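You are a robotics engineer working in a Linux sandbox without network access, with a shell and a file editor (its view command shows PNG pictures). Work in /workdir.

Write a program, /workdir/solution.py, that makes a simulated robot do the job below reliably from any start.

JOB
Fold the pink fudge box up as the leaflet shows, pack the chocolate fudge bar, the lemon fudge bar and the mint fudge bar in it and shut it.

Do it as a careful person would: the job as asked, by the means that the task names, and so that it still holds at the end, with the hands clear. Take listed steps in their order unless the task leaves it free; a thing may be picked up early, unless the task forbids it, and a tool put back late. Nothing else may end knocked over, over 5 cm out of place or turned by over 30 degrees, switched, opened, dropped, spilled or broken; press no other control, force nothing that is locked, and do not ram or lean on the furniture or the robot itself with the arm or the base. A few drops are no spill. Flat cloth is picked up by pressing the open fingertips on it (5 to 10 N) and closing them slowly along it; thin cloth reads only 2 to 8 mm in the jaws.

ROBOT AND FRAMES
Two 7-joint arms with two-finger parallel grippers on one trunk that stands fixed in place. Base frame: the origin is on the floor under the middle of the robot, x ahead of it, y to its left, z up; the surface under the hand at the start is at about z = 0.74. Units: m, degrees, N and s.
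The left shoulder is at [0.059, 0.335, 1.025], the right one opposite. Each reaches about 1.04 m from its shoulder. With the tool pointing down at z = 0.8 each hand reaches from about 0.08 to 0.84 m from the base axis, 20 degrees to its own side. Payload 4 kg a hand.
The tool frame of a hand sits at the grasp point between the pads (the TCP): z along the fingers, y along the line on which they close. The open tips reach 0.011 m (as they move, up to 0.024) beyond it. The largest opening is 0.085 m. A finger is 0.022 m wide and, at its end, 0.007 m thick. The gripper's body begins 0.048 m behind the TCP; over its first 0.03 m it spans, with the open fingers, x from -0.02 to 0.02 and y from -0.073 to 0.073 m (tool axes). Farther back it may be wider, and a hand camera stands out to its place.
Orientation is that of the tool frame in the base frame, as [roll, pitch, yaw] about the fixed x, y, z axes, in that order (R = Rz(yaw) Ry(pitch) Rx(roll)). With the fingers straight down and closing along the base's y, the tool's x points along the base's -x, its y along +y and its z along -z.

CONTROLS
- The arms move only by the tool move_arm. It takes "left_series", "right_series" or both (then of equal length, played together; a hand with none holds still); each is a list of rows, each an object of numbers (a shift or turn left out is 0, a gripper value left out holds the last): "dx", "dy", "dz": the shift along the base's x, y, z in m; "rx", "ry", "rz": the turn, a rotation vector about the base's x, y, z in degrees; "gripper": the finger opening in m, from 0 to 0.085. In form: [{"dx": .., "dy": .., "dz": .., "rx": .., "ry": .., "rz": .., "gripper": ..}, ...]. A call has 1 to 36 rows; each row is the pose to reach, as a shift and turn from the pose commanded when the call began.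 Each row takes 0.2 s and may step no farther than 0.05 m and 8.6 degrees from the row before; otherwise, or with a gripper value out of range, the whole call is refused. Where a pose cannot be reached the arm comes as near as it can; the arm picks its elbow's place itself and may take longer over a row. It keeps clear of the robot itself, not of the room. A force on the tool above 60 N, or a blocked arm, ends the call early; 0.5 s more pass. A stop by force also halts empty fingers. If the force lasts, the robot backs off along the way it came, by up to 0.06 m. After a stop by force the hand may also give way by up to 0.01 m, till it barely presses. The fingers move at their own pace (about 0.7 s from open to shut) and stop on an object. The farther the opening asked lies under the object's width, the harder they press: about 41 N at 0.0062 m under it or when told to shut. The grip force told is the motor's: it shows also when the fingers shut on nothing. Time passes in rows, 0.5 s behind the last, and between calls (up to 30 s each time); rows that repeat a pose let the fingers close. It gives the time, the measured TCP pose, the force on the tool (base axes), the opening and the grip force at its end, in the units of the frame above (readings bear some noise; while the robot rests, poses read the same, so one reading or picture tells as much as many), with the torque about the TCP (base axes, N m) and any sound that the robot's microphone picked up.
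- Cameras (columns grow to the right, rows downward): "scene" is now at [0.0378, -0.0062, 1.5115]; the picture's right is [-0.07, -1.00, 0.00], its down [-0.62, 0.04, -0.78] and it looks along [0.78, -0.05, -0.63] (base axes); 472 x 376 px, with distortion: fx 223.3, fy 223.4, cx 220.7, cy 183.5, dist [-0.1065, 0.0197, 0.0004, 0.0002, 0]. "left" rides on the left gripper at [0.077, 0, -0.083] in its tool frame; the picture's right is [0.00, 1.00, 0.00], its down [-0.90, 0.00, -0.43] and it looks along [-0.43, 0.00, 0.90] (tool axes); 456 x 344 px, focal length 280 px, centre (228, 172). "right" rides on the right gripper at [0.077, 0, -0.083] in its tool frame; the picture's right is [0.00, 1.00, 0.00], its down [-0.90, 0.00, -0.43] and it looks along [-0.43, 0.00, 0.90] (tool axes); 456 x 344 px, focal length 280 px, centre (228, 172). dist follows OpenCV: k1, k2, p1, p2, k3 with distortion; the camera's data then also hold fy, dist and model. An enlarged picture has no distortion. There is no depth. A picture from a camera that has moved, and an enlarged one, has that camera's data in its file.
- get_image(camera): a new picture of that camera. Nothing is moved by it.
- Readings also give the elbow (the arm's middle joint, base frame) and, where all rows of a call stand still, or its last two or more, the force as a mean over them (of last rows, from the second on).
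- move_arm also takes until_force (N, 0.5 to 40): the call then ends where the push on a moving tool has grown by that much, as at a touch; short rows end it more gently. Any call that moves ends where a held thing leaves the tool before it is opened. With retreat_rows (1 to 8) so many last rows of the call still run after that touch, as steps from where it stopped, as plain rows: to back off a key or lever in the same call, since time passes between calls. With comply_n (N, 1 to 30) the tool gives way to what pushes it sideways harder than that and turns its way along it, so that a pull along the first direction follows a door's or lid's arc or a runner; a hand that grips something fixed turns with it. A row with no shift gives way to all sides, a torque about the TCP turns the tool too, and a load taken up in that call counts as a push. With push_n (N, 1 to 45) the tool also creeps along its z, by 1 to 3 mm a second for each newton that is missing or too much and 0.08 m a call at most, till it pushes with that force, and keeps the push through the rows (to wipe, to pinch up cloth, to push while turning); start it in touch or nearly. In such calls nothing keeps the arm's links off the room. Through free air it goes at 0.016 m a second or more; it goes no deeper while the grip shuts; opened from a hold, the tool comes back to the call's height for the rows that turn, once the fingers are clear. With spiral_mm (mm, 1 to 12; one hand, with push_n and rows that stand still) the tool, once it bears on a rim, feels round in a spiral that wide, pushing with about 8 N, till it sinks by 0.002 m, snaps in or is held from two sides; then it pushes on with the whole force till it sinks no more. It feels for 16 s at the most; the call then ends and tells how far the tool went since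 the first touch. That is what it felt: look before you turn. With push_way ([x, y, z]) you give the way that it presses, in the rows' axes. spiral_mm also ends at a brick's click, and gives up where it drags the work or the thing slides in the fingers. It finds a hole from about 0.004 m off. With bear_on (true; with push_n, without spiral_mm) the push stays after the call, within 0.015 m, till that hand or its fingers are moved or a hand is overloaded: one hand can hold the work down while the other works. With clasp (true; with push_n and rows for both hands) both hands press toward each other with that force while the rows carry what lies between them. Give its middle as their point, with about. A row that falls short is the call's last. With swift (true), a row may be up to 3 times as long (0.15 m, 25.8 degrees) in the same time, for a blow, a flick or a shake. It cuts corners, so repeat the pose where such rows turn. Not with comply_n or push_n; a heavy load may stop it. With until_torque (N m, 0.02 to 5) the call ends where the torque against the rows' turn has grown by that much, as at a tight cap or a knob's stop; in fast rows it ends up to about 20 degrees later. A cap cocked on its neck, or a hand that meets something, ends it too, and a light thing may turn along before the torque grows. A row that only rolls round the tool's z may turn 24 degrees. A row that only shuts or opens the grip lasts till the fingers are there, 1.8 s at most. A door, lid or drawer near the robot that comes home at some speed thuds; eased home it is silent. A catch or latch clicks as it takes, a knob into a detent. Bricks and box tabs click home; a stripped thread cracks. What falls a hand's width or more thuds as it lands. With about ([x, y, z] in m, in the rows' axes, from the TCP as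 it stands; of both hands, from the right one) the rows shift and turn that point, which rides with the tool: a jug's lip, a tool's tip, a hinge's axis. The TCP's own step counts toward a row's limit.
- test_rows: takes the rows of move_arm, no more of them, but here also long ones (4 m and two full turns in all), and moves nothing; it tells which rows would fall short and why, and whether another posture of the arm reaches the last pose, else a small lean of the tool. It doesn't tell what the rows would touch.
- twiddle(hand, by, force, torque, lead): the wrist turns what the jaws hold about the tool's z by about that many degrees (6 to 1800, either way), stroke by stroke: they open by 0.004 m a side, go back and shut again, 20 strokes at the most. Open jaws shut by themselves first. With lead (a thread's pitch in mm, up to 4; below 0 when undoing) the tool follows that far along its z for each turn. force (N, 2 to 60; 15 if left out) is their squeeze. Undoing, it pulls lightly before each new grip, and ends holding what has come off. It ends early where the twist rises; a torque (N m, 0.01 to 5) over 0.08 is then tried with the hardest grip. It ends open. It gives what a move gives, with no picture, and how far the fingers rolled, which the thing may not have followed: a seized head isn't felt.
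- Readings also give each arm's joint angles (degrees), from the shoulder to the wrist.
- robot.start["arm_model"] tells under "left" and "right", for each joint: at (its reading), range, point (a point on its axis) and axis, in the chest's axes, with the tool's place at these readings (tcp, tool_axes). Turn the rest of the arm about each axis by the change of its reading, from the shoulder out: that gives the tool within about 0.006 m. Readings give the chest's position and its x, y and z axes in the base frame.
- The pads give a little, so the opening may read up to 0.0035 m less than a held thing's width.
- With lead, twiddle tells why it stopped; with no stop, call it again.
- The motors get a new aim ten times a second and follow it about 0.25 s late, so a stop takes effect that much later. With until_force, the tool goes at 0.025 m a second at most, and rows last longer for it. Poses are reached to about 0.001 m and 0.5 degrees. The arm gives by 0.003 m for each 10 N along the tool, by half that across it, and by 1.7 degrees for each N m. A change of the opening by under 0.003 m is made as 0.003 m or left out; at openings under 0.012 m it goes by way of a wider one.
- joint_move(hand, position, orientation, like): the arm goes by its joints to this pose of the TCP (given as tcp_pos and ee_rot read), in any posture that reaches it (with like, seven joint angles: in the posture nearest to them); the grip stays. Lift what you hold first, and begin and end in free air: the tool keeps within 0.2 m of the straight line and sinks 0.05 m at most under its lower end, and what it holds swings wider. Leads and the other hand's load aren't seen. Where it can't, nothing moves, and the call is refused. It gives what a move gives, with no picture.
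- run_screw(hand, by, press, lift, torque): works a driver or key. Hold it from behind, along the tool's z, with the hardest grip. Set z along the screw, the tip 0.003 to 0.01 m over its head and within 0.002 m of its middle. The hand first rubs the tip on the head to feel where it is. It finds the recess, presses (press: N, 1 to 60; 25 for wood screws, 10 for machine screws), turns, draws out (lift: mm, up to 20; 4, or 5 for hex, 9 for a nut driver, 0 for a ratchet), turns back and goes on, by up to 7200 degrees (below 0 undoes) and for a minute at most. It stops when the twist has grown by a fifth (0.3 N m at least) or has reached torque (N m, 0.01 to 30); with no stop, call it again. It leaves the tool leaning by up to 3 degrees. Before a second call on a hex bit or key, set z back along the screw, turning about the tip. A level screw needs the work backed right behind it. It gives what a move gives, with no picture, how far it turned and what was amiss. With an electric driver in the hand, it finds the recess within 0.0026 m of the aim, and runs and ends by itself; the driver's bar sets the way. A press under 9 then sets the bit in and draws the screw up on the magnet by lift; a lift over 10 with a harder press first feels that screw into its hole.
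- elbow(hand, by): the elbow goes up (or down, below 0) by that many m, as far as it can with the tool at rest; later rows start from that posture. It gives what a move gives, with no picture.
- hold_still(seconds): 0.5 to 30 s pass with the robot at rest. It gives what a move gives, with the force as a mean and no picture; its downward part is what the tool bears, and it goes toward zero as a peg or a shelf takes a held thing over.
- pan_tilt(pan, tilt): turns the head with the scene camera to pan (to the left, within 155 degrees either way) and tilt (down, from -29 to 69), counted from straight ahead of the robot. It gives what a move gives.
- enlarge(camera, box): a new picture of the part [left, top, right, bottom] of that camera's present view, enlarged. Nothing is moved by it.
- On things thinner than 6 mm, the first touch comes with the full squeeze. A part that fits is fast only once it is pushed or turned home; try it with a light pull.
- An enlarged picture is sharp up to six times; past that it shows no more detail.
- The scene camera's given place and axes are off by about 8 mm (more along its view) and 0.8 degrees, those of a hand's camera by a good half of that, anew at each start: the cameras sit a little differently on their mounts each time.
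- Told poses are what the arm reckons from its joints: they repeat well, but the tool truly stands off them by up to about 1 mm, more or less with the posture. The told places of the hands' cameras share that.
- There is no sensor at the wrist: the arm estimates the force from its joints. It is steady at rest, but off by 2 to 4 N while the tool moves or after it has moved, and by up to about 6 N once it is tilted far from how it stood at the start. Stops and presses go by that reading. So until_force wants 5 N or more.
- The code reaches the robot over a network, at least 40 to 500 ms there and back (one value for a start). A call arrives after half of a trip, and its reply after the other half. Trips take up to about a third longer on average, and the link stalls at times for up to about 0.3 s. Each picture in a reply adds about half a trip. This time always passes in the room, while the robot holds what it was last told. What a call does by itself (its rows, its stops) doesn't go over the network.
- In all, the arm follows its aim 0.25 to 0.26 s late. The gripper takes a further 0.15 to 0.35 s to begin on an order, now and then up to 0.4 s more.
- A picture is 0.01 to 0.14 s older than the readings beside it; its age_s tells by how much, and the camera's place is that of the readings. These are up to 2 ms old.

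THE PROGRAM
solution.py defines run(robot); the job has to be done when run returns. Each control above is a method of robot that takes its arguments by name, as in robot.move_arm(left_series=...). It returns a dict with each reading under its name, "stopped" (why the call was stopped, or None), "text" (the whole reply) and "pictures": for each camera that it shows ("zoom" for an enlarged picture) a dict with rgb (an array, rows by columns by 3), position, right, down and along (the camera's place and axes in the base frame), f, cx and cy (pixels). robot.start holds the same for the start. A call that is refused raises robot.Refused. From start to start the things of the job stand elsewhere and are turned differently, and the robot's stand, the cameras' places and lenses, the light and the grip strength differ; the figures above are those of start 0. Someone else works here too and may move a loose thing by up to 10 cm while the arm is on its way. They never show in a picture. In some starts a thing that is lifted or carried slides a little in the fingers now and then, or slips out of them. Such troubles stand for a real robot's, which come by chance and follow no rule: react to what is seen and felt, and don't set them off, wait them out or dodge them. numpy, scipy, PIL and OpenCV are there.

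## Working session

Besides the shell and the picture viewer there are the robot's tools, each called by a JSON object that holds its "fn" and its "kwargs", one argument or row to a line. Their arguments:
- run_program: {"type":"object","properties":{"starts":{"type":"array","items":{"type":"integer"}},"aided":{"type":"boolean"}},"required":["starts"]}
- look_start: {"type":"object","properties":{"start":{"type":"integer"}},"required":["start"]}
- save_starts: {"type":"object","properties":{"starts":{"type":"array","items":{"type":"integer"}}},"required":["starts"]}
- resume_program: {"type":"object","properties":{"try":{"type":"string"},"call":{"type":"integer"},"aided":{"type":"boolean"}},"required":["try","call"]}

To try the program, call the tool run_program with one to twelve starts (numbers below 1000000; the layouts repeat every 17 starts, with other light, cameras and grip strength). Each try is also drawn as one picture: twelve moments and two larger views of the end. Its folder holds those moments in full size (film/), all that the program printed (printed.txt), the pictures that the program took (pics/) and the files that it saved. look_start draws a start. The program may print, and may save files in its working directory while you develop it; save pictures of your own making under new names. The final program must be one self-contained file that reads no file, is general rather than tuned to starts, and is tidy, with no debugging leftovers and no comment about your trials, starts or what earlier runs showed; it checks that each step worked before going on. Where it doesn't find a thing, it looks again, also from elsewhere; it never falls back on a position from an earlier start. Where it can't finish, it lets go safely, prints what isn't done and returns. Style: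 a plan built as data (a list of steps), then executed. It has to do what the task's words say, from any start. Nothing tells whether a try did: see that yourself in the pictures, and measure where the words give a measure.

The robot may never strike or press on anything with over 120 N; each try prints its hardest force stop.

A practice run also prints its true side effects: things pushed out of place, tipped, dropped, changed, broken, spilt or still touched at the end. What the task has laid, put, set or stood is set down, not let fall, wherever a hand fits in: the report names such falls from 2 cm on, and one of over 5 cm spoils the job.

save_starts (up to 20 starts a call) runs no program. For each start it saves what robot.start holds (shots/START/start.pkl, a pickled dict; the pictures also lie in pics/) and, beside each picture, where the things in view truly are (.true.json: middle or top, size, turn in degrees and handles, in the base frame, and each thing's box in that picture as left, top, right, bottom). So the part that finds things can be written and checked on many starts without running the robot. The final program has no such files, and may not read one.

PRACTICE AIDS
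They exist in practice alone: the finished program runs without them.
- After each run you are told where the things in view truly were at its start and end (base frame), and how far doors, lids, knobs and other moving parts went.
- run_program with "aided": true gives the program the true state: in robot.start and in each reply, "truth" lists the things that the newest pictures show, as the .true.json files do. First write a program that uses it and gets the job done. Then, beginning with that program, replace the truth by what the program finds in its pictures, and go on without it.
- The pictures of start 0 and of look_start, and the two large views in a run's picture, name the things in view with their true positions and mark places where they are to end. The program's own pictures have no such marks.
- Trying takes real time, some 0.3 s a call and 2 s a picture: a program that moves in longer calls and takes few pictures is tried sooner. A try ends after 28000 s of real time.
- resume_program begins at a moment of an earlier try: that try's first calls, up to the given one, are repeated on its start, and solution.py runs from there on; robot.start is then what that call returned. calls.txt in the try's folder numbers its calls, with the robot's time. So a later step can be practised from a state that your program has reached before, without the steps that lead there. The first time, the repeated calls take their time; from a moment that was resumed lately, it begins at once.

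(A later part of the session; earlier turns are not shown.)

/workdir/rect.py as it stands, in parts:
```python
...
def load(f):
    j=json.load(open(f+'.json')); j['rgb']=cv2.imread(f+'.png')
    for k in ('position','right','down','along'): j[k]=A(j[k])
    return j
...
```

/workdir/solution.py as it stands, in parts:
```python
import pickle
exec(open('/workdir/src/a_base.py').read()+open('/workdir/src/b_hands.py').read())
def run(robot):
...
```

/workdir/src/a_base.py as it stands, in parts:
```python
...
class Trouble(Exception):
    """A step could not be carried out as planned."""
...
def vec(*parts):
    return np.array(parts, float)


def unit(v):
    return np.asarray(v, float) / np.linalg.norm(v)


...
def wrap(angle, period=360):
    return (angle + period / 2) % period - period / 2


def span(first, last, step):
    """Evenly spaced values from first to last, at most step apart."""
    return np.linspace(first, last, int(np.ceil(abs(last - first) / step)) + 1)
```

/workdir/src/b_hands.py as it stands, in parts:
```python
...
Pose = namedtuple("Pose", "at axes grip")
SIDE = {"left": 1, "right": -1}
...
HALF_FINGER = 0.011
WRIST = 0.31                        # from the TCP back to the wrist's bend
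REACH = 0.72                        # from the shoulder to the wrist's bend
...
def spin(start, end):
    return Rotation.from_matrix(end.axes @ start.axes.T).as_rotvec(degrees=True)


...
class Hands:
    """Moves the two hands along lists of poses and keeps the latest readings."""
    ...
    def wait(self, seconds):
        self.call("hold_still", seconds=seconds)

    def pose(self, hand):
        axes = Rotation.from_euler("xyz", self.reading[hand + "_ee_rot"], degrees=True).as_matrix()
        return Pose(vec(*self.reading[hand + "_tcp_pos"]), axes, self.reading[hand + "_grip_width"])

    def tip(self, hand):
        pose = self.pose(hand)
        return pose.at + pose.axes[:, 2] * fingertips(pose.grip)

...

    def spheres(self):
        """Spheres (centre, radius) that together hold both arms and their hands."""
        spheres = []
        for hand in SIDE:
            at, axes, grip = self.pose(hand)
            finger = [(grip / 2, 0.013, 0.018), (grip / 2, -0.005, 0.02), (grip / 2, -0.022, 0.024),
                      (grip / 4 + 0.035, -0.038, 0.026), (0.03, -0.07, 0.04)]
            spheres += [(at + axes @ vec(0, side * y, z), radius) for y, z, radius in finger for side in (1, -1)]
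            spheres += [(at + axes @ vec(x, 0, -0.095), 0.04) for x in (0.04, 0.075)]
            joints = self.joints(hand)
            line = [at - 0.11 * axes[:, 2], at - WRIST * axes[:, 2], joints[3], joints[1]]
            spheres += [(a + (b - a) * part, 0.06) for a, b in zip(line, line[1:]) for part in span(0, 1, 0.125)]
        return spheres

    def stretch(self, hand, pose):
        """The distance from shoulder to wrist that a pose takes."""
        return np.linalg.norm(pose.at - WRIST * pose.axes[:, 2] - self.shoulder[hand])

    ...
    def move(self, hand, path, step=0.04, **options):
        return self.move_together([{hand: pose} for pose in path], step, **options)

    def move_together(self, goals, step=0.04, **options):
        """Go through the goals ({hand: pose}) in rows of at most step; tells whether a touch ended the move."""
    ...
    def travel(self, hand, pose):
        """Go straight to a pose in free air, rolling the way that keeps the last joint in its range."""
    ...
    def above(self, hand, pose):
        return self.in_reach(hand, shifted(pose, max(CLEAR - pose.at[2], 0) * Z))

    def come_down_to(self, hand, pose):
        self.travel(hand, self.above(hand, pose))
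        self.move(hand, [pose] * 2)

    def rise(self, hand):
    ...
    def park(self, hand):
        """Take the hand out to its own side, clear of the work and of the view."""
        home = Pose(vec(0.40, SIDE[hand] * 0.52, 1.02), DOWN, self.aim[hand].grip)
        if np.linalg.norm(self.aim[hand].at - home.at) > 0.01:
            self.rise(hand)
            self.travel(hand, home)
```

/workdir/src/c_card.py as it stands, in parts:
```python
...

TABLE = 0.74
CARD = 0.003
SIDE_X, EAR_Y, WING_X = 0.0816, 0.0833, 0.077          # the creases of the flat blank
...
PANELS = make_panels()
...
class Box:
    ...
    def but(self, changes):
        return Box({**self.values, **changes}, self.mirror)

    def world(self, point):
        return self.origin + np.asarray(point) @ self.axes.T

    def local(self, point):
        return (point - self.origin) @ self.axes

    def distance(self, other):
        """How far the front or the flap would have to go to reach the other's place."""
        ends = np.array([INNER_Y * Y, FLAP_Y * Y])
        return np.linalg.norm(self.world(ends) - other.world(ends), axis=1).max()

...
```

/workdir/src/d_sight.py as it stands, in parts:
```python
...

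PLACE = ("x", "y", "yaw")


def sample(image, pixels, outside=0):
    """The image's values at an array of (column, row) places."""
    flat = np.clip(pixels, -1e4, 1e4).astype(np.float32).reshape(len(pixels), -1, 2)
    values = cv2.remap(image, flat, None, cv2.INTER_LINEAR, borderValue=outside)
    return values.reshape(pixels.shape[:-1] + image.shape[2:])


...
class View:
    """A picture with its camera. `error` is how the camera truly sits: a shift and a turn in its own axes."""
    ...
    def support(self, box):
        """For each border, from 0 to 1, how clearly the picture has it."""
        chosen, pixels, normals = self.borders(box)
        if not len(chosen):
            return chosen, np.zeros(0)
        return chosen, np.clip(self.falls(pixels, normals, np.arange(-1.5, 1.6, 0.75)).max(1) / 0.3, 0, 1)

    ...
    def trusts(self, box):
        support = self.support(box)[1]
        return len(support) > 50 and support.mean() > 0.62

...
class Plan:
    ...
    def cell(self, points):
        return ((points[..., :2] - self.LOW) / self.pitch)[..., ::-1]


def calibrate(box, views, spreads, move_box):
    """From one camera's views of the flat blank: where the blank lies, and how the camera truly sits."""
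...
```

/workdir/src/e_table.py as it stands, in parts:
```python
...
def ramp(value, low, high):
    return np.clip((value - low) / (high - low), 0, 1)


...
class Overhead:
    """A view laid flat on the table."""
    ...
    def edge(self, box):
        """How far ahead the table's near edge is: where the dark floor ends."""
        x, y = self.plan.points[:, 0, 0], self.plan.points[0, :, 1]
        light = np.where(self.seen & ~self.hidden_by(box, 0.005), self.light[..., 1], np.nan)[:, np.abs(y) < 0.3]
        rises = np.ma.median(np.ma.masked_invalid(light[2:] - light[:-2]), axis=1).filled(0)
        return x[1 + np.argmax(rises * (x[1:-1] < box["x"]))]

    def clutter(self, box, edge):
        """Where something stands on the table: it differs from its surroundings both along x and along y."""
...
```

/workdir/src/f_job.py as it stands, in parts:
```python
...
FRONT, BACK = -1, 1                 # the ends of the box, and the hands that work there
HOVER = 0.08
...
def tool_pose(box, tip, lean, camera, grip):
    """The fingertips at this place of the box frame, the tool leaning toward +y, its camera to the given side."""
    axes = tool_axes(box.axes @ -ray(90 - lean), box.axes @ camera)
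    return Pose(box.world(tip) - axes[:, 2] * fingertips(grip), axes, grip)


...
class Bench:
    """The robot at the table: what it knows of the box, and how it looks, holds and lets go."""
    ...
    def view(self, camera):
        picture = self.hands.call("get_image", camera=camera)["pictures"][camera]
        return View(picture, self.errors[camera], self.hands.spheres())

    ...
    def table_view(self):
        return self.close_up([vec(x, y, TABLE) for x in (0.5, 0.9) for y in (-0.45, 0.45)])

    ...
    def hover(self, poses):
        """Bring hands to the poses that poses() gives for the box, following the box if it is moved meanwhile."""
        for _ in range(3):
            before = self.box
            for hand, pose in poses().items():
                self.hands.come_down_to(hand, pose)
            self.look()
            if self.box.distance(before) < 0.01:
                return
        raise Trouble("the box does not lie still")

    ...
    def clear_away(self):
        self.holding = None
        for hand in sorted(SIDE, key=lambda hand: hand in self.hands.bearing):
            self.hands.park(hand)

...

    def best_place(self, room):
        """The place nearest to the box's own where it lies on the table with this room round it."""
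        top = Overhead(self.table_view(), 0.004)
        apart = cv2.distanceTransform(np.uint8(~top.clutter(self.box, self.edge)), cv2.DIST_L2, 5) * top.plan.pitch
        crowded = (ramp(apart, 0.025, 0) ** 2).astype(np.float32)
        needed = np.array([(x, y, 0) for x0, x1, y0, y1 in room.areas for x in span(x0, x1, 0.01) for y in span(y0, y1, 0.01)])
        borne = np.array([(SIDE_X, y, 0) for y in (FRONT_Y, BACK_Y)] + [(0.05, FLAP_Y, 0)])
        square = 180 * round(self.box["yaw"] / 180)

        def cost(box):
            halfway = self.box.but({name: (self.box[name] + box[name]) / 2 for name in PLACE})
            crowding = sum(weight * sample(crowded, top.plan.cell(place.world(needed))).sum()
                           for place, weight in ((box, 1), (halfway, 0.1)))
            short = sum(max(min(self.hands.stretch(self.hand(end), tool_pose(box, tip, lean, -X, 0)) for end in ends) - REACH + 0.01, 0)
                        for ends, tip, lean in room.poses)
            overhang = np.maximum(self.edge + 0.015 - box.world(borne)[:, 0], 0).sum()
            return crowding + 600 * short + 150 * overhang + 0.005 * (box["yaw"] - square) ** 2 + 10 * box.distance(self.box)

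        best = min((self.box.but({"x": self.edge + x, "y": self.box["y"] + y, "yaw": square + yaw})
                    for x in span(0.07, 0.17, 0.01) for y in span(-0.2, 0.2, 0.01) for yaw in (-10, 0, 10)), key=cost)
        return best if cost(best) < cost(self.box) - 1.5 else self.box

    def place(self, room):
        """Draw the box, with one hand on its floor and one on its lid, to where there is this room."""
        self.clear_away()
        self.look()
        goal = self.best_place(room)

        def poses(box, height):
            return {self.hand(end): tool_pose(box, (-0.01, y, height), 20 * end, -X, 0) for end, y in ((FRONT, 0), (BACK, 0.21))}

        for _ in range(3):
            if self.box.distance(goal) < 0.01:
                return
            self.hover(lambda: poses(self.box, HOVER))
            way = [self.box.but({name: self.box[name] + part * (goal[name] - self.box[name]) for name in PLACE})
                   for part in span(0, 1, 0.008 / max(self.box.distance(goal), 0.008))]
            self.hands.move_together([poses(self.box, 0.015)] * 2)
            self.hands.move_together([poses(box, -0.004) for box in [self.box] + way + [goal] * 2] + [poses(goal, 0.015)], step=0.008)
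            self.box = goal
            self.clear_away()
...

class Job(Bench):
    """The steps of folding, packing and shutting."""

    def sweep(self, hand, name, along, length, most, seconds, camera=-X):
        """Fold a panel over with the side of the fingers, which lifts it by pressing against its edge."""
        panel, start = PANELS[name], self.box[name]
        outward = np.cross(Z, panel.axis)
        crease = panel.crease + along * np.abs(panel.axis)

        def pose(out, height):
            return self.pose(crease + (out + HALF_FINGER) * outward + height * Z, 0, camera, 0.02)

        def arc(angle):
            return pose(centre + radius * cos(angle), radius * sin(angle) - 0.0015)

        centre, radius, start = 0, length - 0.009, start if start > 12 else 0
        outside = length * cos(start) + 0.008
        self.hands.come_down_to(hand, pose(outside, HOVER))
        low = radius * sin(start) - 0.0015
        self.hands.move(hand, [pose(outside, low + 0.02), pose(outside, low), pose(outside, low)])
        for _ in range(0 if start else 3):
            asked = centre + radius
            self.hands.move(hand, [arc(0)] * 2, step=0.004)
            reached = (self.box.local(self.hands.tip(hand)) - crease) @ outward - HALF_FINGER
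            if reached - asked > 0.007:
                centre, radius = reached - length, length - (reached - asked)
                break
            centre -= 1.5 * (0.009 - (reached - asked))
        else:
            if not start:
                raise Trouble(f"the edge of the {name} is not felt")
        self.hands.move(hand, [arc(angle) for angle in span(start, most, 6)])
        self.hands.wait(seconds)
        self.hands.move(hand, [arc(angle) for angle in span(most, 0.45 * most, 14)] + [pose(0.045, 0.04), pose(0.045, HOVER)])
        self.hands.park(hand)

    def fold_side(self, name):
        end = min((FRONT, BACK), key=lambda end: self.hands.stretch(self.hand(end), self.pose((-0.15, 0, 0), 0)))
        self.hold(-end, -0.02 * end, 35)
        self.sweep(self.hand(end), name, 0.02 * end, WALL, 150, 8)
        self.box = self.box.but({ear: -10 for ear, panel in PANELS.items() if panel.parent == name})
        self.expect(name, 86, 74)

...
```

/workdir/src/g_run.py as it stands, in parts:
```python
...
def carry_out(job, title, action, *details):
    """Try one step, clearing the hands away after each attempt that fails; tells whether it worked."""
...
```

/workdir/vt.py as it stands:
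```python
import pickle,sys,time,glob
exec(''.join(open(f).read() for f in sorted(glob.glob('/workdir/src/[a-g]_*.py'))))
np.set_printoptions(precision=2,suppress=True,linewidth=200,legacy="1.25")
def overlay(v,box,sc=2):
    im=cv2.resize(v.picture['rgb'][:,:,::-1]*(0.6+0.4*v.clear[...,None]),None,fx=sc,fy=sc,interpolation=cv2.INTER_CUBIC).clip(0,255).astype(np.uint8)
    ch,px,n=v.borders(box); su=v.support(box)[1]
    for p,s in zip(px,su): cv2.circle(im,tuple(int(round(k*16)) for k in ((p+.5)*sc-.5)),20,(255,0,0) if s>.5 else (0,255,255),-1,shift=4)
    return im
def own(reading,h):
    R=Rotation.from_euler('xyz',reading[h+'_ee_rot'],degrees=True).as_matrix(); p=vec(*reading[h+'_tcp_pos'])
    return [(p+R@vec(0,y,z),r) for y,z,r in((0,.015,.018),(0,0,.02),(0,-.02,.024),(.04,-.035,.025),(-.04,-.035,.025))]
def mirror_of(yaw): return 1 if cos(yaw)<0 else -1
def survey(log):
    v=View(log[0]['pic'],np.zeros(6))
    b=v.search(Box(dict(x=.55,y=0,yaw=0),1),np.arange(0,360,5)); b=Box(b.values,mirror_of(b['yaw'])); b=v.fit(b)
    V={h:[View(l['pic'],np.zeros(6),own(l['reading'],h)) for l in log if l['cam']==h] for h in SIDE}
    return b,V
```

```bash
cd /workdir; cat > dbg.py <<'E'


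# ---------------- development wrapper
import pickle, time, traceback, builtins
np.set_printoptions(precision=1,suppress=True,linewidth=200,legacy="1.25")
class D: n=0; T={}; log=[]; states={}; f=None; job=None; step=''; fresh={}
def dprint(*a):
    D.f.write(' '.join(map(str,a))+'\n'); D.f.flush()
def tangles(job):
    out={}
    near='right' if job.box is None or job.box.mirror==1 else 'left'
    for n,t in D.T.items():
        if 'now' in t and n.startswith('pink fudge box '):
            k=n[15:].replace('lid wing','wing').replace('lid flap','flap').replace(near,'near').replace('left','far').replace('right','far')
            out[k]=t['now']
    return out
def ab(n): return n if n in('lid','flap') else ''.join(w[0] for w in n.split())+('' if n not in('far wing',) else 'g')
def tbox(job):
    t=D.T.get('pink fudge box')
    return t and Box({'x':t['centre'][0],'y':t['centre'][1],'yaw':job.box['yaw']+wrap(t['yaw']-job.box['yaw']),**tangles(job)},job.box.mirror)
def status(job):
    b=job.box and tbox(job)
    if not b: return ''
    s=f"err {job.box.local(b.origin)[:2]*1000} {b['yaw']-job.box['yaw']:.1f} "+' '.join(f'{ab(k)}={v:.0f}' for k,v in tangles(job).items() if abs(v)>1.5)
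    for f in FLAVOURS:
        t=D.T.get(f+' fudge bar')
        if t and np.abs(b.local(vec(*t['centre']))[:2]).max()<.1: s+=f" {f[:2]}{(b.local(vec(*t['centre']))*1000).round()}/{wrap(t['yaw']-b['yaw'],180):.0f}/{t['tilt']}"
    return s
_call=Hands.call
def call(self,control,**a):
    r=_call(self,control,**a); D.n+=1
    for t in r.get('truth',[]): D.T[t['name']]=t; D.fresh[t['name']]=D.n
    if control in('move_arm','hold_still') and D.job and D.job.box:
        hs=[h for h in SIDE if h+'_series' in a] or D.last; D.last=hs; b=D.job.box
        s=' '.join(f"{h[0]} {(b.local(self.tip(h))*1000).round()} g{self.pose(h).grip*1000:.0f}/{r[h+'_grip_force']:.0f} F{(vec(*r[h+'_force'])@b.axes).round()}" for h in hs)
        ex=' | '.join(l for l in r['text'].split('\n') if not l.startswith(('time_s','left_','right_','chest','head','left joints','right joints','stops so far')))
        dprint(f'   [{D.n}]',s,status(D.job),ex[:150])
    return r
D.last=[]
Hands.call=call
_view=View.__init__
def vinit(self,picture,error,blockers=()):
    _view(self,picture,error,blockers)
    if D.f: D.log.append(dict(n=D.n,step=D.step,pic=picture,error=error,spheres=blockers,T=dict(D.T),fresh=dict(D.fresh),box=D.job.box and (D.job.box.values,D.job.box.mirror),edge=D.job.edge))
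View.__init__=vinit
_look=Bench.look
def look(self,*folds):
    try: v=_look(self,*folds)
    except Trouble:
        dprint(f'  L[{D.n}] FAILED',status(self))
        if not(SOFT and tbox(self)): raise
        self.box=tbox(self); return None
    su=v.support(self.box)[1]; ta=tangles(self)
    dprint(f'  L[{D.n}]',f'sup {len(su)} {su.mean():.2f}',' '.join(f'{k} {self.box[k]:.0f}/{ta.get(k,-99):.0f}' for k in folds),status(self))
    if SOFT and tbox(self):
        self.box=self.box.but({k:ta[k] for k in folds if k in ta})
        if self.edge and self.box.distance(tbox(self))>0.007: dprint('  L REPLACED'); self.box=self.box.but({k:tbox(self)[k] for k in PLACE})
    return v
Bench.look=look
_find=Overhead.find_bar
def find(self,flavour,edge):
    q=_find(self,flavour,edge); t=D.T.get(flavour+' fudge bar')
    dprint(f'  B[{D.n}]',flavour,q and (q.at[:2]*1000,round(q.score,2)),q and t and f"err {((q.at-t['centre'])[:2]*1000).round()} {wrap(q.yaw-t['yaw'],180):.0f}")
    return q
Overhead.find_bar=find
_grasp=Job.choose_grasp
def grasp(self,*a):
    g=_grasp(self,*a); dprint('  G',g); return g
Job.choose_grasp=grasp
_best=Bench.best_place
def best(self,room):
    g=_best(self,room); dprint('  P',[round(self.box[k],3) for k in PLACE],'->',[round(g[k],3) for k in PLACE],'edge',self.edge); return g
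Bench.best_place=best
def print(*a): dprint('!!',*a); builtins.print(f'[{D.n}]',*a)
def run(robot):
    D.f=open('dbg.txt','w'); first=0; job=Job(robot); D.job=job
    if RESUME:
        first=RESUME[1]; s=pickle.load(open(f'/workdir/runs/{RESUME[0]}/states.pkl','rb'))[first]
        D.n,D.T=s['n'],s['T']; job.box=Box(*s['box']); job.errors,job.edge,job.holding=s['errors'],s['edge'],s['holding']
        job.overview=View(s['overview'],job.errors['scene']); job.hands.bearing=s['bearing']; job.hands.aim={h:Pose(*p) for h,p in s['aim'].items()}
        job.__dict__.update(s.get('more',{}))
    try:
        for k,step in list(enumerate(PLAN))[first:LAST]:
            if k: D.states[k]=dict(n=D.n,T=dict(D.T),box=(job.box.values,job.box.mirror),errors=dict(job.errors),edge=job.edge,holding=job.holding,overview=job.overview.picture,bearing=set(job.hands.bearing),aim={h:tuple(p) for h,p in job.hands.aim.items()},more={k:v for k,v in job.__dict__.items() if k in('packed','locked')})
            D.step=step[0]; dprint(f'S{k} [{D.n}] t={job.hands.reading["time_s"]:.0f}',step[0])
            if not carry_out(job,*step): print('GAVE UP at',k,step[0]); break
        else: print('finished')
    except Exception:
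        print(traceback.format_exc()[-700:])
    print(f't={job.hands.reading["time_s"]:.0f}',status(job))
    pickle.dump(D.states,open('states.pkl','wb')); pickle.dump(D.log,open('log.pkl','wb'))
E
cat > build.py <<'E'
import sys,glob
# build.py final | build.py [soft] [last=N] [resume=RUN:STEP] [att=N]
s=''.join(open(f).read() for f in sorted(glob.glob('/workdir/src/*.py')))
a=dict((x.split('=')+[1])[:2] for x in sys.argv[1:])
if 'final' not in a:
    r=a.get('resume'); r=r and (r.split(':')[0],int(r.split(':')[1]))
    s+=f"\nSOFT={'soft' in a}; LAST={a.get('last')}; RESUME={r}; ATTEMPTS={a.get('att',3)}\n"+open('/workdir/dbg.py').read()
    if 'extra' in a: s+=open(a['extra']).read()
    if r:
        import pickle; print('call',pickle.load(open(f'/workdir/runs/{r[0]}/states.pkl','rb'))[r[1]]['n'])
open('/workdir/solution.py','w').write(s)
E
python3 build.py soft att=2; python3 -c "import solution"
```

```text
(no output)
```

{"fn": "run_program", "kwargs": {
  "starts": [9],
  "aided": true
}}

```text
start 9: the program ran to its end; ended at 46 s after 24 calls; force stops 0; side effects: none; picture: runs/047_start9/film.png
truly, at the start (base frame, m): pink fudge box middle [0.545, 0.142, 0.741], turned 168.0 degrees; chocolate fudge bar middle [0.751, 0.282, 0.753], turned -85.0 degrees; pink fudge box inside top [0.545, 0.14, 0.743], turned 168.0 degrees; lemon fudge bar middle [0.757, 0.074, 0.753], turned -94.0 degrees; mint fudge bar middle [0.728, -0.073, 0.753], turned -89.0 degrees; pink fudge box lid flap middle [0.479, -0.172, 0.741], turned to 0.0 degrees (shut 90.0, open 0.0); cake pillar middle [0.548, -0.295, 0.767], turned -90.0 degrees; cake pillar middle [0.48, -0.295, 0.767], turned -90.0 degrees; pink fudge box lid middle [0.5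, -0.072, 0.741], turned to 0.0 degrees (shut 90.0, open 0.0); pink fudge box left lid wing middle [0.594, -0.096, 0.741], turned to 0.0 degrees (shut 90.0, open 0.0); pink fudge box right front ear middle [0.464, 0.274, 0.741], turned to -0.0 degrees (shut 90.0, open 0.0); pink fudge box inner wall middle [0.581, 0.308, 0.741], turned to -0.0 degrees (shut 90.0, open 0.0); pink fudge box wall top middle [0.575, 0.28, 0.741], turned to -0.0 degrees (shut 90.0, open 0.0); pink fudge box right lid wing middle [0.404, -0.055, 0.741], turned to 0.0 degrees (shut 90.0, open 0.0); cake pillar middle [0.548, -0.357, 0.767], turned -90.0 degrees; cake pillar middle [0.48, -0.357, 0.767], turned -90.0 degrees
truly, at the end (base frame, m): pink fudge box middle [0.545, 0.142, 0.741], turned 168.0 degrees; chocolate fudge bar middle [0.751, 0.282, 0.753], turned -85.0 degrees; pink fudge box inside top [0.545, 0.14, 0.743], turned 168.0 degrees; lemon fudge bar middle [0.757, 0.074, 0.753], turned -94.0 degrees; mint fudge bar middle [0.728, -0.073, 0.753], turned -89.0 degrees; small cake tier middle [0.49, -0.435, 0.764], turned -90.0 degrees; cake pillar middle [0.48, -0.357, 0.767], turned -90.0 degrees; cake pillar middle [0.548, -0.357, 0.767], turned -90.0 degrees; cake pillar middle [0.48, -0.295, 0.767], turned -90.0 degrees; letter o tile middle [0.628, 0.593, 0.753], turned -81.0 degrees; cake pillar middle [0.548, -0.295, 0.767], turned -90.0 degrees; letter r tile middle [0.628, 0.65, 0.753], turned -86.0 degrees; pink fudge box right front ear middle [0.464, 0.274, 0.741], turned to -0.0 degrees (shut 90.0, open 0.0); pink fudge box inner wall middle [0.581, 0.308, 0.741], turned to -0.0 degrees (shut 90.0, open 0.0); letter t tile middle [0.693, 0.593, 0.753], turned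 -81.0 degrees; pink fudge box wall top middle [0.575, 0.28, 0.741], turned to -0.0 degrees (shut 90.0, open 0.0)
truly, parts that move: pink fudge box lid flap turns from 90 (shut) to 0 (open) degrees: 0 at the start, 0 to 0 on the way, 0 at the end; pink fudge box lid turns from 90 (shut) to 0 (open) degrees: 0 at the start, 0 to 0 on the way, 0 at the end; pink fudge box left lid wing turns from 90 (shut) to 0 (open) degrees: 0 at the start, 0 to 0 on the way, 0 at the end; pink fudge box right front ear turns from 90 (shut) to 0 (open) degrees: -0 at the start, -0 to -0 on the way, -0 at the end; pink fudge box inner wall turns from 90 (shut) to 0 (open) degrees: -0 at the start, -0 to -0 on the way, -0 at the end; pink fudge box wall top turns from 90 (shut) to 0 (open) degrees: -0 at the start, -0 to -0 on the way, -0 at the end; pink fudge box right lid wing turns from 90 (shut) to 0 (open) degrees: 0 at the start, 0 to 0 on the way, 0 at the end; pink fudge box back wall turns from 90 (shut) to 0 (open) degrees: -0 at the start, -0 to -0 on the way, -0 at the end
[13] Could not find the blank: the hand camera's pictures of the blank do not agree.
[24] Could not find the blank: the hand camera's pictures of the blank do not agree.
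[24] GAVE UP at 0 find the blank
[24] t=46 err [-3.4 -6.3] 0.8
```

```bash
cd /workdir; cat >> vt.py <<'E'
def load(run):
    d=sorted(glob.glob(f'/workdir/runs/{run}*'))[-1]
    return pickle.load(open(d+'/log.pkl','rb'))
def tbox(l,base=None):
    m=l['box'][1]; near='right' if m==1 else 'left'; v=dict(l['box'][0]); t=l['T']['pink fudge box']
    for n,q in l['T'].items():
        if 'now' in q and n.startswith('pink fudge box '): v[n[15:].replace('lid wing','wing').replace('lid flap','flap').replace(near,'near').replace('left','far').replace('right','far')]=q['now']
    v.update(x=t['centre'][0],y=t['centre'][1],yaw=v['yaw']+wrap(t['yaw']-v['yaw'])); return Box(v,m)
def lview(l): return View(l['pic'],l['error'],l['spheres'])
def grid(ims,nc,w=472):
    ims=[cv2.resize(i,(w,int(w*.78)),interpolation=cv2.INTER_AREA) for i in ims]
    while len(ims)%nc: ims.append(ims[0]*0)
    cv2.imwrite('/workdir/v/m.png',np.vstack([np.hstack(ims[k:k+nc]) for k in range(0,len(ims),nc)]))
E
cat > t8.py <<'E'
from vt import *
L=load('047')
V=[lview(l) for l in L[2:5]]; b=Box(*L[2]['box'])
b2,e=calibrate(b,V,(.005,.5),True); print(e,[b2[k] for k in PLACE],[(len(v.support(b2)[1]),v.support(b2)[1].mean()) for v in V])
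grid([overlay(v,b2) for v in V],3)
E
python3 t8.py; cat runs/047*/dbg.txt | grep -v '^   '
```

```text
[ 0.   -0.   -0.    0.03 -0.02 -0.13] [0.5442162115356894, 0.14297309335717945, 167.86301088795085] [(50, 0.99748206), (38, 1.0), (42, 1.0)]
S0 [0] t=0 find the blank
  L[5] sup 281 1.00  err [-3.4 -6.3] 0.8 
  L[13] sup 281 1.00  err [-3.4 -6.3] 0.8 
!! Could not find the blank: the hand camera's pictures of the blank do not agree.
  L[16] sup 281 1.00  err [-3.4 -6.3] 0.8 
  L[24] sup 281 1.00  err [-3.4 -6.3] 0.8 
!! Could not find the blank: the hand camera's pictures of the blank do not agree.
!! GAVE UP at 0 find the blank
!! t=46 err [-3.4 -6.3] 0.8 
```

View /workdir/v/m.png

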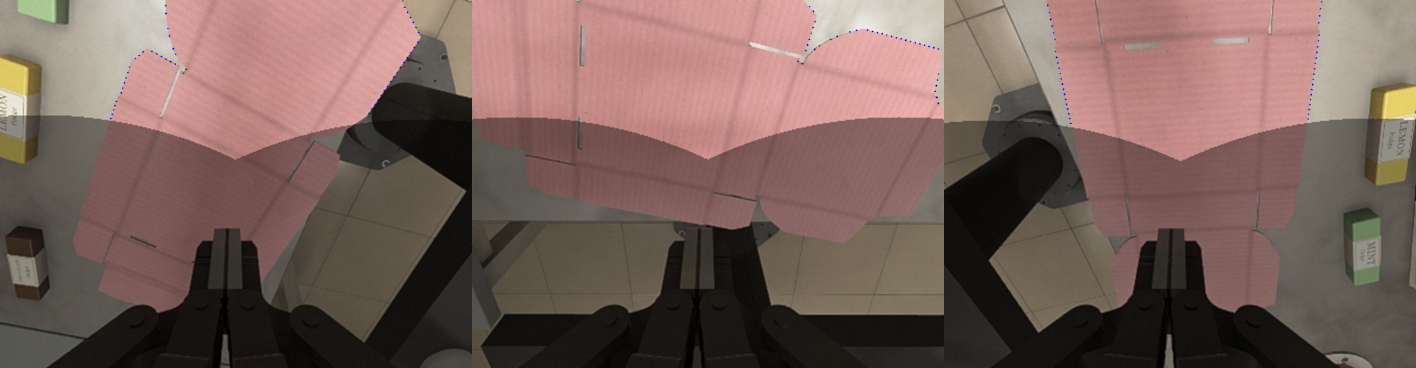

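```bash
cd /workdir; python3 - <<'E'
s=open('src/b_hands.py').read()
a=s.index('    def spheres(self'); b=s.index('    def stretch(self')
s=s[:a]+'''    def spheres(self, camera):
        """Spheres (centre, radius) round the parts of both arms that may block this camera's view."""
        spheres = []
        for hand in SIDE:
            at, axes, grip = self.pose(hand)
            finger = [(grip / 2 + 0.003, 0.012, 0.015), (grip / 2 + 0.005, -0.005, 0.017), (grip / 2 + 0.01, -0.022, 0.02),
                      (grip / 4 + 0.035, -0.038, 0.024)] + [(0.035, -0.07, 0.04)] * (hand != camera)
            spheres += [(at + axes @ vec(0, side * y, z), radius) for y, z, radius in finger for side in (1, -1)]
            if hand != camera:
                spheres += [(at + axes @ vec(x, 0, -0.095), 0.04) for x in (0.04, 0.075)]
                joints = self.joints(hand)
                line = [at - 0.11 * axes[:, 2], at - WRIST * axes[:, 2], joints[3], joints[1]]
                spheres += [(a + (b - a) * part, 0.06) for a, b in zip(line, line[1:]) for part in span(0, 1, 0.125)]
        return spheres

'''+s[b:]
open('src/b_hands.py','w').write(s)
s=open('src/f_job.py').read()
s=s.replace('self.errors[camera], self.hands.spheres()','self.errors[camera], self.hands.spheres(camera)').replace('self.hands.spheres()','self.hands.spheres("scene")')
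open('src/f_job.py','w').write(s)
s=open('src/d_sight.py').read()
s=s.replace('len(support) > 50','len(support) > 35')
open('src/d_sight.py','w').write(s)
E
python3 build.py soft att=2
```

```text
(no output)
```

{"fn": "run_program", "kwargs": {
  "starts": [9],
  "aided": true
}}

```text
start 9: the program ran to its end; ended at 212 s after 94 calls; force stops 0; side effects: none; picture: runs/048_start9/film.png
truly, at the start (base frame, m): pink fudge box middle [0.545, 0.142, 0.741], turned 168.0 degrees; chocolate fudge bar middle [0.751, 0.282, 0.753], turned -85.0 degrees; pink fudge box inside top [0.545, 0.14, 0.743], turned 168.0 degrees; lemon fudge bar middle [0.757, 0.074, 0.753], turned -94.0 degrees; mint fudge bar middle [0.728, -0.073, 0.753], turned -89.0 degrees; pink fudge box lid flap middle [0.479, -0.172, 0.741], turned to 0.0 degrees (shut 90.0, open 0.0); cake pillar middle [0.548, -0.295, 0.767], turned -90.0 degrees; cake pillar middle [0.48, -0.295, 0.767], turned -90.0 degrees; pink fudge box lid middle [0.5, -0.072, 0.741], turned to 0.0 degrees (shut 90.0, open 0.0); pink fudge box left lid wing middle [0.594, -0.096, 0.741], turned to 0.0 degrees (shut 90.0, open 0.0); pink fudge box right front ear middle [0.464, 0.274, 0.741], turned to -0.0 degrees (shut 90.0, open 0.0); pink fudge box inner wall middle [0.581, 0.308, 0.741], turned to -0.0 degrees (shut 90.0, open 0.0); pink fudge box wall top middle [0.575, 0.28, 0.741], turned to -0.0 degrees (shut 90.0, open 0.0); pink fudge box right lid wing middle [0.404, -0.055, 0.741], turned to 0.0 degrees (shut 90.0, open 0.0); cake pillar middle [0.548, -0.357, 0.767], turned -90.0 degrees; cake pillar middle [0.48, -0.357, 0.767], turned -90.0 degrees
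truly, at the end (base frame, m): pink fudge box middle [0.543, 0.153, 0.741], turned 176.0 degrees; chocolate fudge bar middle [0.751, 0.282, 0.753], turned -85.0 degrees; pink fudge box inside top [0.543, 0.151, 0.743], turned 176.0 degrees; lemon fudge bar middle [0.757, 0.074, 0.753], turned -94.0 degrees; mint fudge bar middle [0.728, -0.073, 0.753], turned -89.0 degrees; small cake tier middle [0.49, -0.435, 0.764], turned -90.0 degrees; cake pillar middle [0.48, -0.357, 0.767], turned -90.0 degrees; cake pillar middle [0.548, -0.357, 0.767], turned -90.0 degrees; cake pillar middle [0.48, -0.295, 0.767], turned -90.0 degrees; letter o tile middle [0.628, 0.593, 0.753], turned -81.0 degrees; cake pillar middle [0.548, -0.295, 0.767], turned -90.0 degrees; letter r tile middle [0.628, 0.65, 0.753], turned -86.0 degrees; pink fudge box right front ear middle [0.445, 0.273, 0.742], turned to 0.0 degrees (shut 90.0, open 0.0); pink fudge box inner wall middle [0.556, 0.322, 0.742], turned to -0.0 degrees (shut 90.0, open 0.0); pink fudge box wall top middle [0.554, 0.294, 0.742], turned to -0.0 degrees (shut 90.0, open 0.0); letter t tile middle [0.693, 0.593, 0.753], turned -81.0 degrees
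truly, parts that move: pink fudge box lid flap turns from 90 (shut) to 0 (open) degrees: 0 at the start, 0 to 0.2 on the way, 0.2 at the end; pink fudge box lid turns from 90 (shut) to 0 (open) degrees: 0 at the start, -0.2 to 0 on the way, -0 at the end; pink fudge box left lid wing turns from 90 (shut) to 0 (open) degrees: 0 at the start, 0 to 0.2 on the way, 0.2 at the end; pink fudge box right front ear turns from 90 (shut) to 0 (open) degrees: -0 at the start, -0 to -0 on the way, 0 at the end; pink fudge box inner wall turns from 90 (shut) to 0 (open) degrees: -0 at the start, -0 to -0 on the way, -0 at the end; pink fudge box wall top turns from 90 (shut) to 0 (open) degrees: -0 at the start, -0 to -0 on the way, -0 at the end; pink fudge box right lid wing turns from 90 (shut) to 0 (open) degrees: 0 at the start, 0 to 0.2 on the way, 0.2 at the end; pink fudge box back wall turns from 90 (shut) to 0 (open) degrees: -0 at the start, -0 to 0.2 on the way, 0 at the end
[51] Could not make room for folding the tray: the box does not follow the hands.
[69] Could not fold the near side up: the near side stands at 0 degrees only.
[90] Could not fold the near side up: the near side stands at 1 degrees only.
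[94] GAVE UP at 2 fold the near side up
[94] t=212 err [4.2 2.8] 0.6
```

```bash
cd /workdir; sed -n 1,100p runs/048*/dbg.txt | cut -c1-170
```

```text
S0 [0] t=0 find the blank
  L[5] sup 281 1.00  err [-3.4 -6.4] 0.8 
   [6] l [-13. 109. 215.] g0/12 F[-1. -0.  1.] err [-3.4 -6.4] 0.8  
   [8] l [ -0.  50. 218.] g0/12 F[-1. -1.  2.] err [-3.4 -6.4] 0.8  
   [10] l [ 14.  -9. 215.] g0/12 F[ 0. -2.  2.] err [-3.4 -6.4] 0.8  
   [12] l [ 222. -342.  256.] g0/12 F[ 0. -2. -1.] err [-3.4 -6.4] 0.8  
  L[13] sup 281 1.00  err [-3.4 -6.3] 0.8 
S1 [13] t=28 make room for folding the tray
  L[14] sup 281 1.00  err [-0.8  0.1] 0.1 
  P [0.544, 0.142, 167.885] -> [0.53, 0.152, 180] edge 0.40000000000000013
   [16] l [-10.  -0. 147.] g0/12 F[ 2.  2. -0.] err [-0.8  0.1] 0.1  
   [17] l [-10.  -0.  80.] g0/12 F[1. 1. 1.] err [-0.8  0.1] 0.1  
   [18] r [-10. 210. 147.] g0/16 F[-3.  0.  2.] err [-0.8  0.1] 0.1  
   [19] r [ -9. 210.  79.] g0/16 F[-3. -1.  2.] err [-0.8  0.1] 0.1  
  L[20] sup 223 1.00  err [-0.8  0.1] 0.1 
   [21] l [-10.   0.  14.] g0/12 F[-0.  1.  1.] r [ -9. 210.  15.] g0/16 F[-4.  1.  3.] err [-0.8  0.1] 0.1  
   [22] l [ 6. -9. 15.] g0/12 F[-0. -1.  1.] r [-38. 197.  15.] g0/16 F[-3. -0. -1.] err [ 2.6 -6.3] 5.1  
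   [23] l [-10.  -1. 148.] g0/12 F[ 2. -0.  0.] err [-13.    3.3] -7.0  
   [24] l [ 130. -368.  256.] g0/12 F[-0.  0.  2.] err [-13.    3.3] -7.0  
   [25] r [-10. 211. 148.] g0/16 F[-3. -0. -0.] err [-13.    3.3] -7.0  
   [26] r [131. 672. 256.] g0/17 F[-1. -1. -1.] err [-13.    3.3] -7.0  
  L[27] sup 281 1.00  err [-1.5  0.4] 0.1 
   [28] l [-10.   0. 147.] g0/12 F[-0.  1.  0.] err [-1.5  0.4] 0.1  
   [29] l [-10.  -0.  81.] g0/12 F[-0.  1.  1.] err [-1.5  0.4] 0.1  
   [30] r [-10. 209. 147.] g0/16 F[-2.  1.  1.] err [-1.5  0.4] 0.1  
   [31] r [-11. 211.  80.] g0/17 F[-2. -0.  2.] err [-1.5  0.4] 0.1  
  L[32] sup 226 1.00  err [-1.5  0.3] 0.1 
   [33] l [-10.  -0.  16.] g0/12 F[ 1. -1.  1.] r [-10. 210.  15.] g0/16 F[-2.  1.  2.] err [-1.5  0.3] 0.1  
   [34] l [ 1. -3. 15.] g0/12 F[ 1. -0.  1.] r [-24. 207.  15.] g0/17 F[-3.  0. -1.] err [ 1.8 -2.3] 2.1  
   [35] l [-10.  -1. 149.] g0/12 F[2. 1. 0.] err [-10.    0.3] -5.0  
   [36] l [ 130. -368.  256.] g0/12 F[-1.  1.  1.] err [-10.    0.3] -5.0  
   [37] r [-10. 212. 148.] g0/17 F[-2.  1.  1.] err [-10.    0.3] -5.0  
   [38] r [130. 673. 257.] g0/16 F[-1.  0. -0.] err [-10.    0.3] -5.0  
  L[39] sup 281 1.00  err [-0.7 -0.5] -0.2 
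   [40] l [-10.   0. 148.] g0/12 F[ 1.  1. -0.] err [-0.7 -0.5] -0.2  
   [41] l [-10.  -0.  80.] g0/12 F[-1. -1.  1.] err [-0.7 -0.5] -0.2  
   [42] r [-10. 210. 147.] g0/16 F[-2. -0.  1.] err [-0.7 -0.5] -0.2  
   [43] r [-10. 210.  81.] g0/16 F[-3. -0.  1.] err [-0.7 -0.5] -0.2  
  L[44] sup 225 1.00  err [-0.7 -0.5] -0.1 
   [45] l [-10.  -0.  15.] g0/12 F[ 0. -0.  1.] r [-10. 210.  15.] g0/16 F[-3. -0.  2.] err [-0.7 -0.5] -0.1  
   [46] l [-0. -1. 15.] g0/12 F[ 2.  1. -1.] r [-18. 209.  15.] g0/16 F[-2. -0. -0.] err [ 0.3 -0.4] 0.9  
   [47] l [-10.  -0. 147.] g0/12 F[ 1.  1. -0.] err [-9.   0.3] -4.0  
   [48] l [ 130. -368.  256.] g0/13 F[-1. -1.  1.] err [-9.   0.3] -4.0  
   [49] r [-10. 210. 149.] g0/17 F[-2. -0.  1.] err [-9.   0.3] -4.0  
   [50] r [130. 672. 257.] g0/16 F[-1. -1. -0.] err [-9.   0.3] -4.0  
  L[51] sup 281 1.00  err [-1.5  0.2] -0.4 
!! Could not make room for folding the tray: the box does not follow the hands.
  L[52] sup 281 1.00  err [-1.4  0.3] -0.4 
  P [0.538, 0.152, 176.355] -> [0.538, 0.152, 176.355] edge 0.40000000000000013
S2 [53] t=108 fold the near side up
   [54] r [ -0.  20. 150.] g0/16 F[-3.  1.  1.] err [-1.4  0.3] -0.4  
   [55] r [ -0.  21. 100.] g0/16 F[-3. -0.  2.] err [-1.4  0.3] -0.4  
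  L[56] sup 241 1.00  err [-1.4  0.3] -0.4 
   [57] r [-0. 21.  9.] g0/12 F[-4.  1.  5.] err [-1.4  0.3] -0.4  
   [58] r [-1. 20.  9.] g0/12 F[ 2. 10. 32.] err [-1.3 -0.7] -0.4  
  L[59] sup 239 1.00  err [-0.8  0.2] -0.4 
   [60] l [151. -21. 146.] g20/0 F[1. 0. 2.] err [-0.8  0.2] 0.6  
   [61] l [152. -20.  80.] g20/0 F[-1. -1.  3.] err [-0.8  0.2] 0.6  
   [62] l [152. -20.  -2.] g20/0 F[ 2. -2.  0.] err [-0.8  0.2] 0.6  
   [63] l [152. -21.  -2.] g20/0 F[25.  1.  9.] err [-0.8  0.2] 0.6  
   [64] l [ 72. -20.  15.] g20/0 F[-1. -0. -1.] err [-1.7 -0.9] 0.6  
   [65] l [ 72. -20.  16.] g20/0 F[-1. -0. -1.] err [-1.7 -0.9] 0.6  
   [66] l [139. -20.  80.] g20/0 F[-1. -1.  0.] err [-1.7 -0.9] 0.6  
   [67] l [138. -20. 146.] g20/0 F[-0.  0. -2.] err [-1.7 -0.9] 0.6  
   [68] l [ 161. -358.  256.] g20/0 F[ 0. -0.  0.] err [-1.7 -0.9] 0.6  
  L[69] sup 248 0.98 near side 1/0 err [-1.1  0.1] 0.6 
!! Could not fold the near side up: the near side stands at 0 degrees only.
   [70] r [ 1. 23. 20.] g0/16 F[-2.  0. -0.] err [-0.2  1.1] 0.6  
   [71] r [ 1. 23. 70.] g0/16 F[-3.  0.  1.] err [-0.2  1.1] 0.6  
   [72] r [  2.  22. 150.] g0/17 F[-4.  1.  1.] err [-0.2  1.1] 0.6  
   [73] r [ 97. 682. 256.] g0/16 F[-0. -0. -0.] err [-0.2  1.1] 0.6  
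   [74] r [  0.  19. 150.] g0/16 F[-4.  0.  2.] err [-0.2  1.1] 0.6  
   [75] r [ -0.  21. 100.] g0/16 F[-5.  1.  3.] err [-0.2  1.1] 0.6  
  L[76] sup 249 0.98  err [-0.9  0.2] 0.6 
   [77] r [-0. 20.  9.] g0/12 F[-3.  1.  4.] err [-0.9  0.2] 0.6  
   [78] r [-1. 19.  9.] g0/12 F[ 4.  8. 31.] err [-1.9 -0.8] 0.6  
  L[79] sup 249 0.97  err [-1.2 -0.1] 0.6 
   [80] l [152. -19. 145.] g20/0 F[-1. -1.  1.] err [-1.2 -0.1] 0.6  
   [81] l [151. -20.  81.] g20/0 F[ 1. -1.  1.] err [-1.2 -0.1] 0.6  
   [82] l [151. -20.   0.] g20/1 F[ 2. -1.  4.] err [-1.2 -0.1] 0.6  
   [83] l [140. -21.   0.] g20/1 F[11.  0.  7.] err [-3.1 -1.2] -0.4  
   [84] l [138. -21.   0.] g20/0 F[13. -1. 10.] err [-5.1 -1.3] -0.4  
   [85] l [ 50. -20.  20.] g20/0 F[-0. -2.  2.] err [-9.1 -1.6] -0.4  
   [86] l [ 50. -20.  20.] g20/0 F[-0. -2.  2.] err [-9.1 -1.6] -0.4  
   [87] l [138. -20.  81.] g20/0 F[-0.  1.  0.] err [-9.1 -1.6] -0.4  
   [88] l [138. -20. 147.] g20/0 F[ 0. -1. -0.] err [-9.1 -1.6] -0.4  
   [89] l [ 161. -358.  257.] g20/0 F[-2. -0.  1.] err [-9.1 -1.6] -0.4  
  L[90] sup 248 0.98 near side 1/1 err [-0.6  0.4] 0.6 
!! Could not fold the near side up: the near side stands at 1 degrees only.
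   [91] r [ 8. 24. 15.] g0/16 F[-2.  0.  1.] err [4.2 2.8] 0.6  
   [92] r [ 8. 23. 66.] g0/16 F[-3.  0.  0.] err [4.2 2.8] 0.6  
   [93] r [  9.  23. 149.] g0/16 F[-4.  0.  0.] err [4.2 2.8] 0.6  
   [94] r [ 93. 685. 256.] g0/16 F[-0. -1.  0.] err [4.2 2.8] 0.6  
!! GAVE UP at 2 fold the near side up
!! t=212 err [4.2 2.8] 0.6 
```

```bash
cd /workdir
python3 - <<'E'
s=open('src/f_job.py').read()
a=s.index('    def best_place(self'); b=s.index('class Job(Bench)')
s=s[:a]+'''    def best_place(self, room):
        """The nearest place with this room round it, square to the table's edge and with the near panels over that."""
        top = Overhead(self.table_view(), 0.004)
        apart = cv2.distanceTransform(np.uint8(~top.clutter(self.box, self.edge)), cv2.DIST_L2, 5) * top.plan.pitch
        crowded = (ramp(apart, 0.03, 0) ** 2).astype(np.float32)
        needed = np.array([(x, y, 0) for x0, x1, y0, y1 in room.areas for x in span(x0, x1, 0.01) for y in span(y0, y1, 0.01)])

        def cost(box):
            crowding = sum(weight * sample(crowded, top.plan.cell(self.box.toward(box, part).world(needed))).sum()
                           for part, weight in ((1, 1), (0.5, 0.2)))
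            stretches = [min(self.hands.stretch(self.hand(end), tool_pose(box, tip, lean, -X, 0)) for end in ends)
                         for ends, tip, lean in room.poses]
            return crowding + 300 * np.maximum(np.array(stretches) - REACH + 0.02, 0).sum() + 10 * abs(box["y"] - self.box["y"])

        square = {"x": self.edge + 0.093, "yaw": 180 * round(self.box["yaw"] / 180)}
        return min((self.box.but({**square, "y": self.box["y"] + y}) for y in span(-0.25, 0.25, 0.01)), key=cost)

    def place(self, room):
        """Draw the box, with one hand on its floor and one on its lid, to where there is this room."""
        self.clear_away()
        self.look()
        goal = self.best_place(room)

        def poses(box, height):
            return {self.hand(end): tool_pose(box, (-0.01, y, height), 12 * end, end * Y, 0.03)
                    for end, y in ((FRONT, 0), (BACK, 0.21))}

        def there():
            return self.box.distance(goal) < 0.015 and np.abs(self.box.local(goal.world([0 * Y, 0.25 * Y]))[:, 0]).max() < 0.007

        for _ in range(4):
            if there():
                return
            self.hover(lambda: poses(self.box, HOVER))
            far = self.box.distance(goal)
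            way = [self.box.toward(goal, part) for part in span(0, 1 + 0.004 / far, 0.012 / far)]
            self.hands.move_together([poses(self.box, 0.015)] * 2)
            self.hands.move_together([poses(box, -0.005) for box in way[:1] + way + way[-1:]], step=0.015)
            self.hands.move_together([poses(goal, 0.015), poses(goal, HOVER)], step=0.02)
            self.box = goal
            self.look()
        raise Trouble("the box does not follow the hands")


'''+s[b:]
a=s.index('    def sweep(self'); b=s.index('    def fold_side(self')
s=s[:a]+'''    def sweep(self, hand, name, along, length, most, seconds, camera=-X):
        """Fold a panel over with the side of the fingers, which lifts it by pressing against its edge."""
        outward = np.cross(Z, PANELS[name].axis)
        crease = PANELS[name].crease + along * np.abs(PANELS[name].axis)
        rim = self.box.world(crease + length * outward)
        bottom = -0.005 if rim[0] < self.edge - 0.015 else -0.001
        sag = 0.35 * unit(self.hands.shoulder[hand] - rim) @ self.box.axes @ outward   # the arm sinks as it pushes outward
        start = self.box[name] if self.box[name] > 12 else 0
        centre, press = 0.0, 0.011

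        def pose(out, height):
            return self.pose(crease + (out + HALF_FINGER) * outward + height * Z, 0, camera, 0.02)

        def arc(angle):
            radius = length - np.interp(angle, (0, 12, 30, 70), (press, press + 0.003, press + 0.003, 0.009))
            low = np.interp(angle, (30, 70), (bottom + sag * press, -0.0015))
            return pose(centre + radius * cos(angle), low + radius * sin(angle))

        out, low = length * cos(start), bottom + (length - press) * sin(start)
        self.hands.come_down_to(hand, pose(out + 0.008, HOVER))
        self.hands.move(hand, [pose(out + 0.008, low + 0.02), pose(out + 0.008, low), pose(out + 0.008, low), pose(out, low)])
        for probe in range(0 if start else 4):
            self.hands.move(hand, [arc(0)] * 2, step=0.004)
            given = (self.box.local(self.hands.tip(hand)) - crease) @ outward - HALF_FINGER - (centre + length - press)
            if given > press - 0.002:
                centre += given - press
                break
            if probe == 3:
                raise Trouble(f"the edge of the {name} is not felt")
            centre -= 1.5 * (press - given)
        self.hands.move(hand, [arc(angle) for angle in span(start, most, 6)])
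        self.hands.wait(seconds)
        self.hands.move(hand, [arc(angle) for angle in span(most, 0.45 * most, 14)] + [pose(0.045, 0.04), pose(0.045, HOVER)])
        self.hands.park(hand)

'''+s[b:]
s=s.replace('''        for _ in range(3):
            before = self.box
            for hand, pose in poses().items():
                self.hands.come_down_to(hand, pose)
            self.look()''','''        for _ in range(3):
            before = self.box
            for hand, pose in poses().items():
                self.hands.come_down_to(hand, pose)
            self.look()''')
open('src/f_job.py','w').write(s)
s=open('src/b_hands.py').read()
s=s.replace('''        self.travel(hand, self.above(hand, pose))
        self.move(hand, [pose] * 2)''','''        if np.linalg.norm((pose.at - self.aim[hand].at)[:2]) > 0.03 or np.linalg.norm(spin(self.aim[hand], pose)) > 20:
            self.rise(hand)
            self.travel(hand, self.above(hand, pose))
        self.move(hand, [pose] * 2)''')
open('src/b_hands.py','w').write(s)
s=open('src/c_card.py').read()
s=s.replace('''    def distance(self''','''    def toward(self, other, part):
        return self.but({name: self[name] + part * (other[name] - self[name]) for name in PLACE})

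    def distance(self''').replace('''TABLE = 0.74
''','''PLACE = ("x", "y", "yaw")
TABLE = 0.74
''')
open('src/c_card.py','w').write(s)
s=open('src/d_sight.py').read()
s=s.replace('''PLACE = ("x", "y", "yaw")


''','')
open('src/d_sight.py','w').write(s)
s=open('src/f_job.py').read()
s=s.replace('''np.abs(self.box.local(goal.world([0 * Y, 0.25 * Y]))[:, 0]).max() < 0.007''','''np.abs(self.box.local(goal.world([0 * Y, 0.25 * Y]))[:, 0]).max() < 0.007''')
open('src/f_job.py','w').write(s)
E
python3 build.py soft att=2
```

```text
(no output)
```

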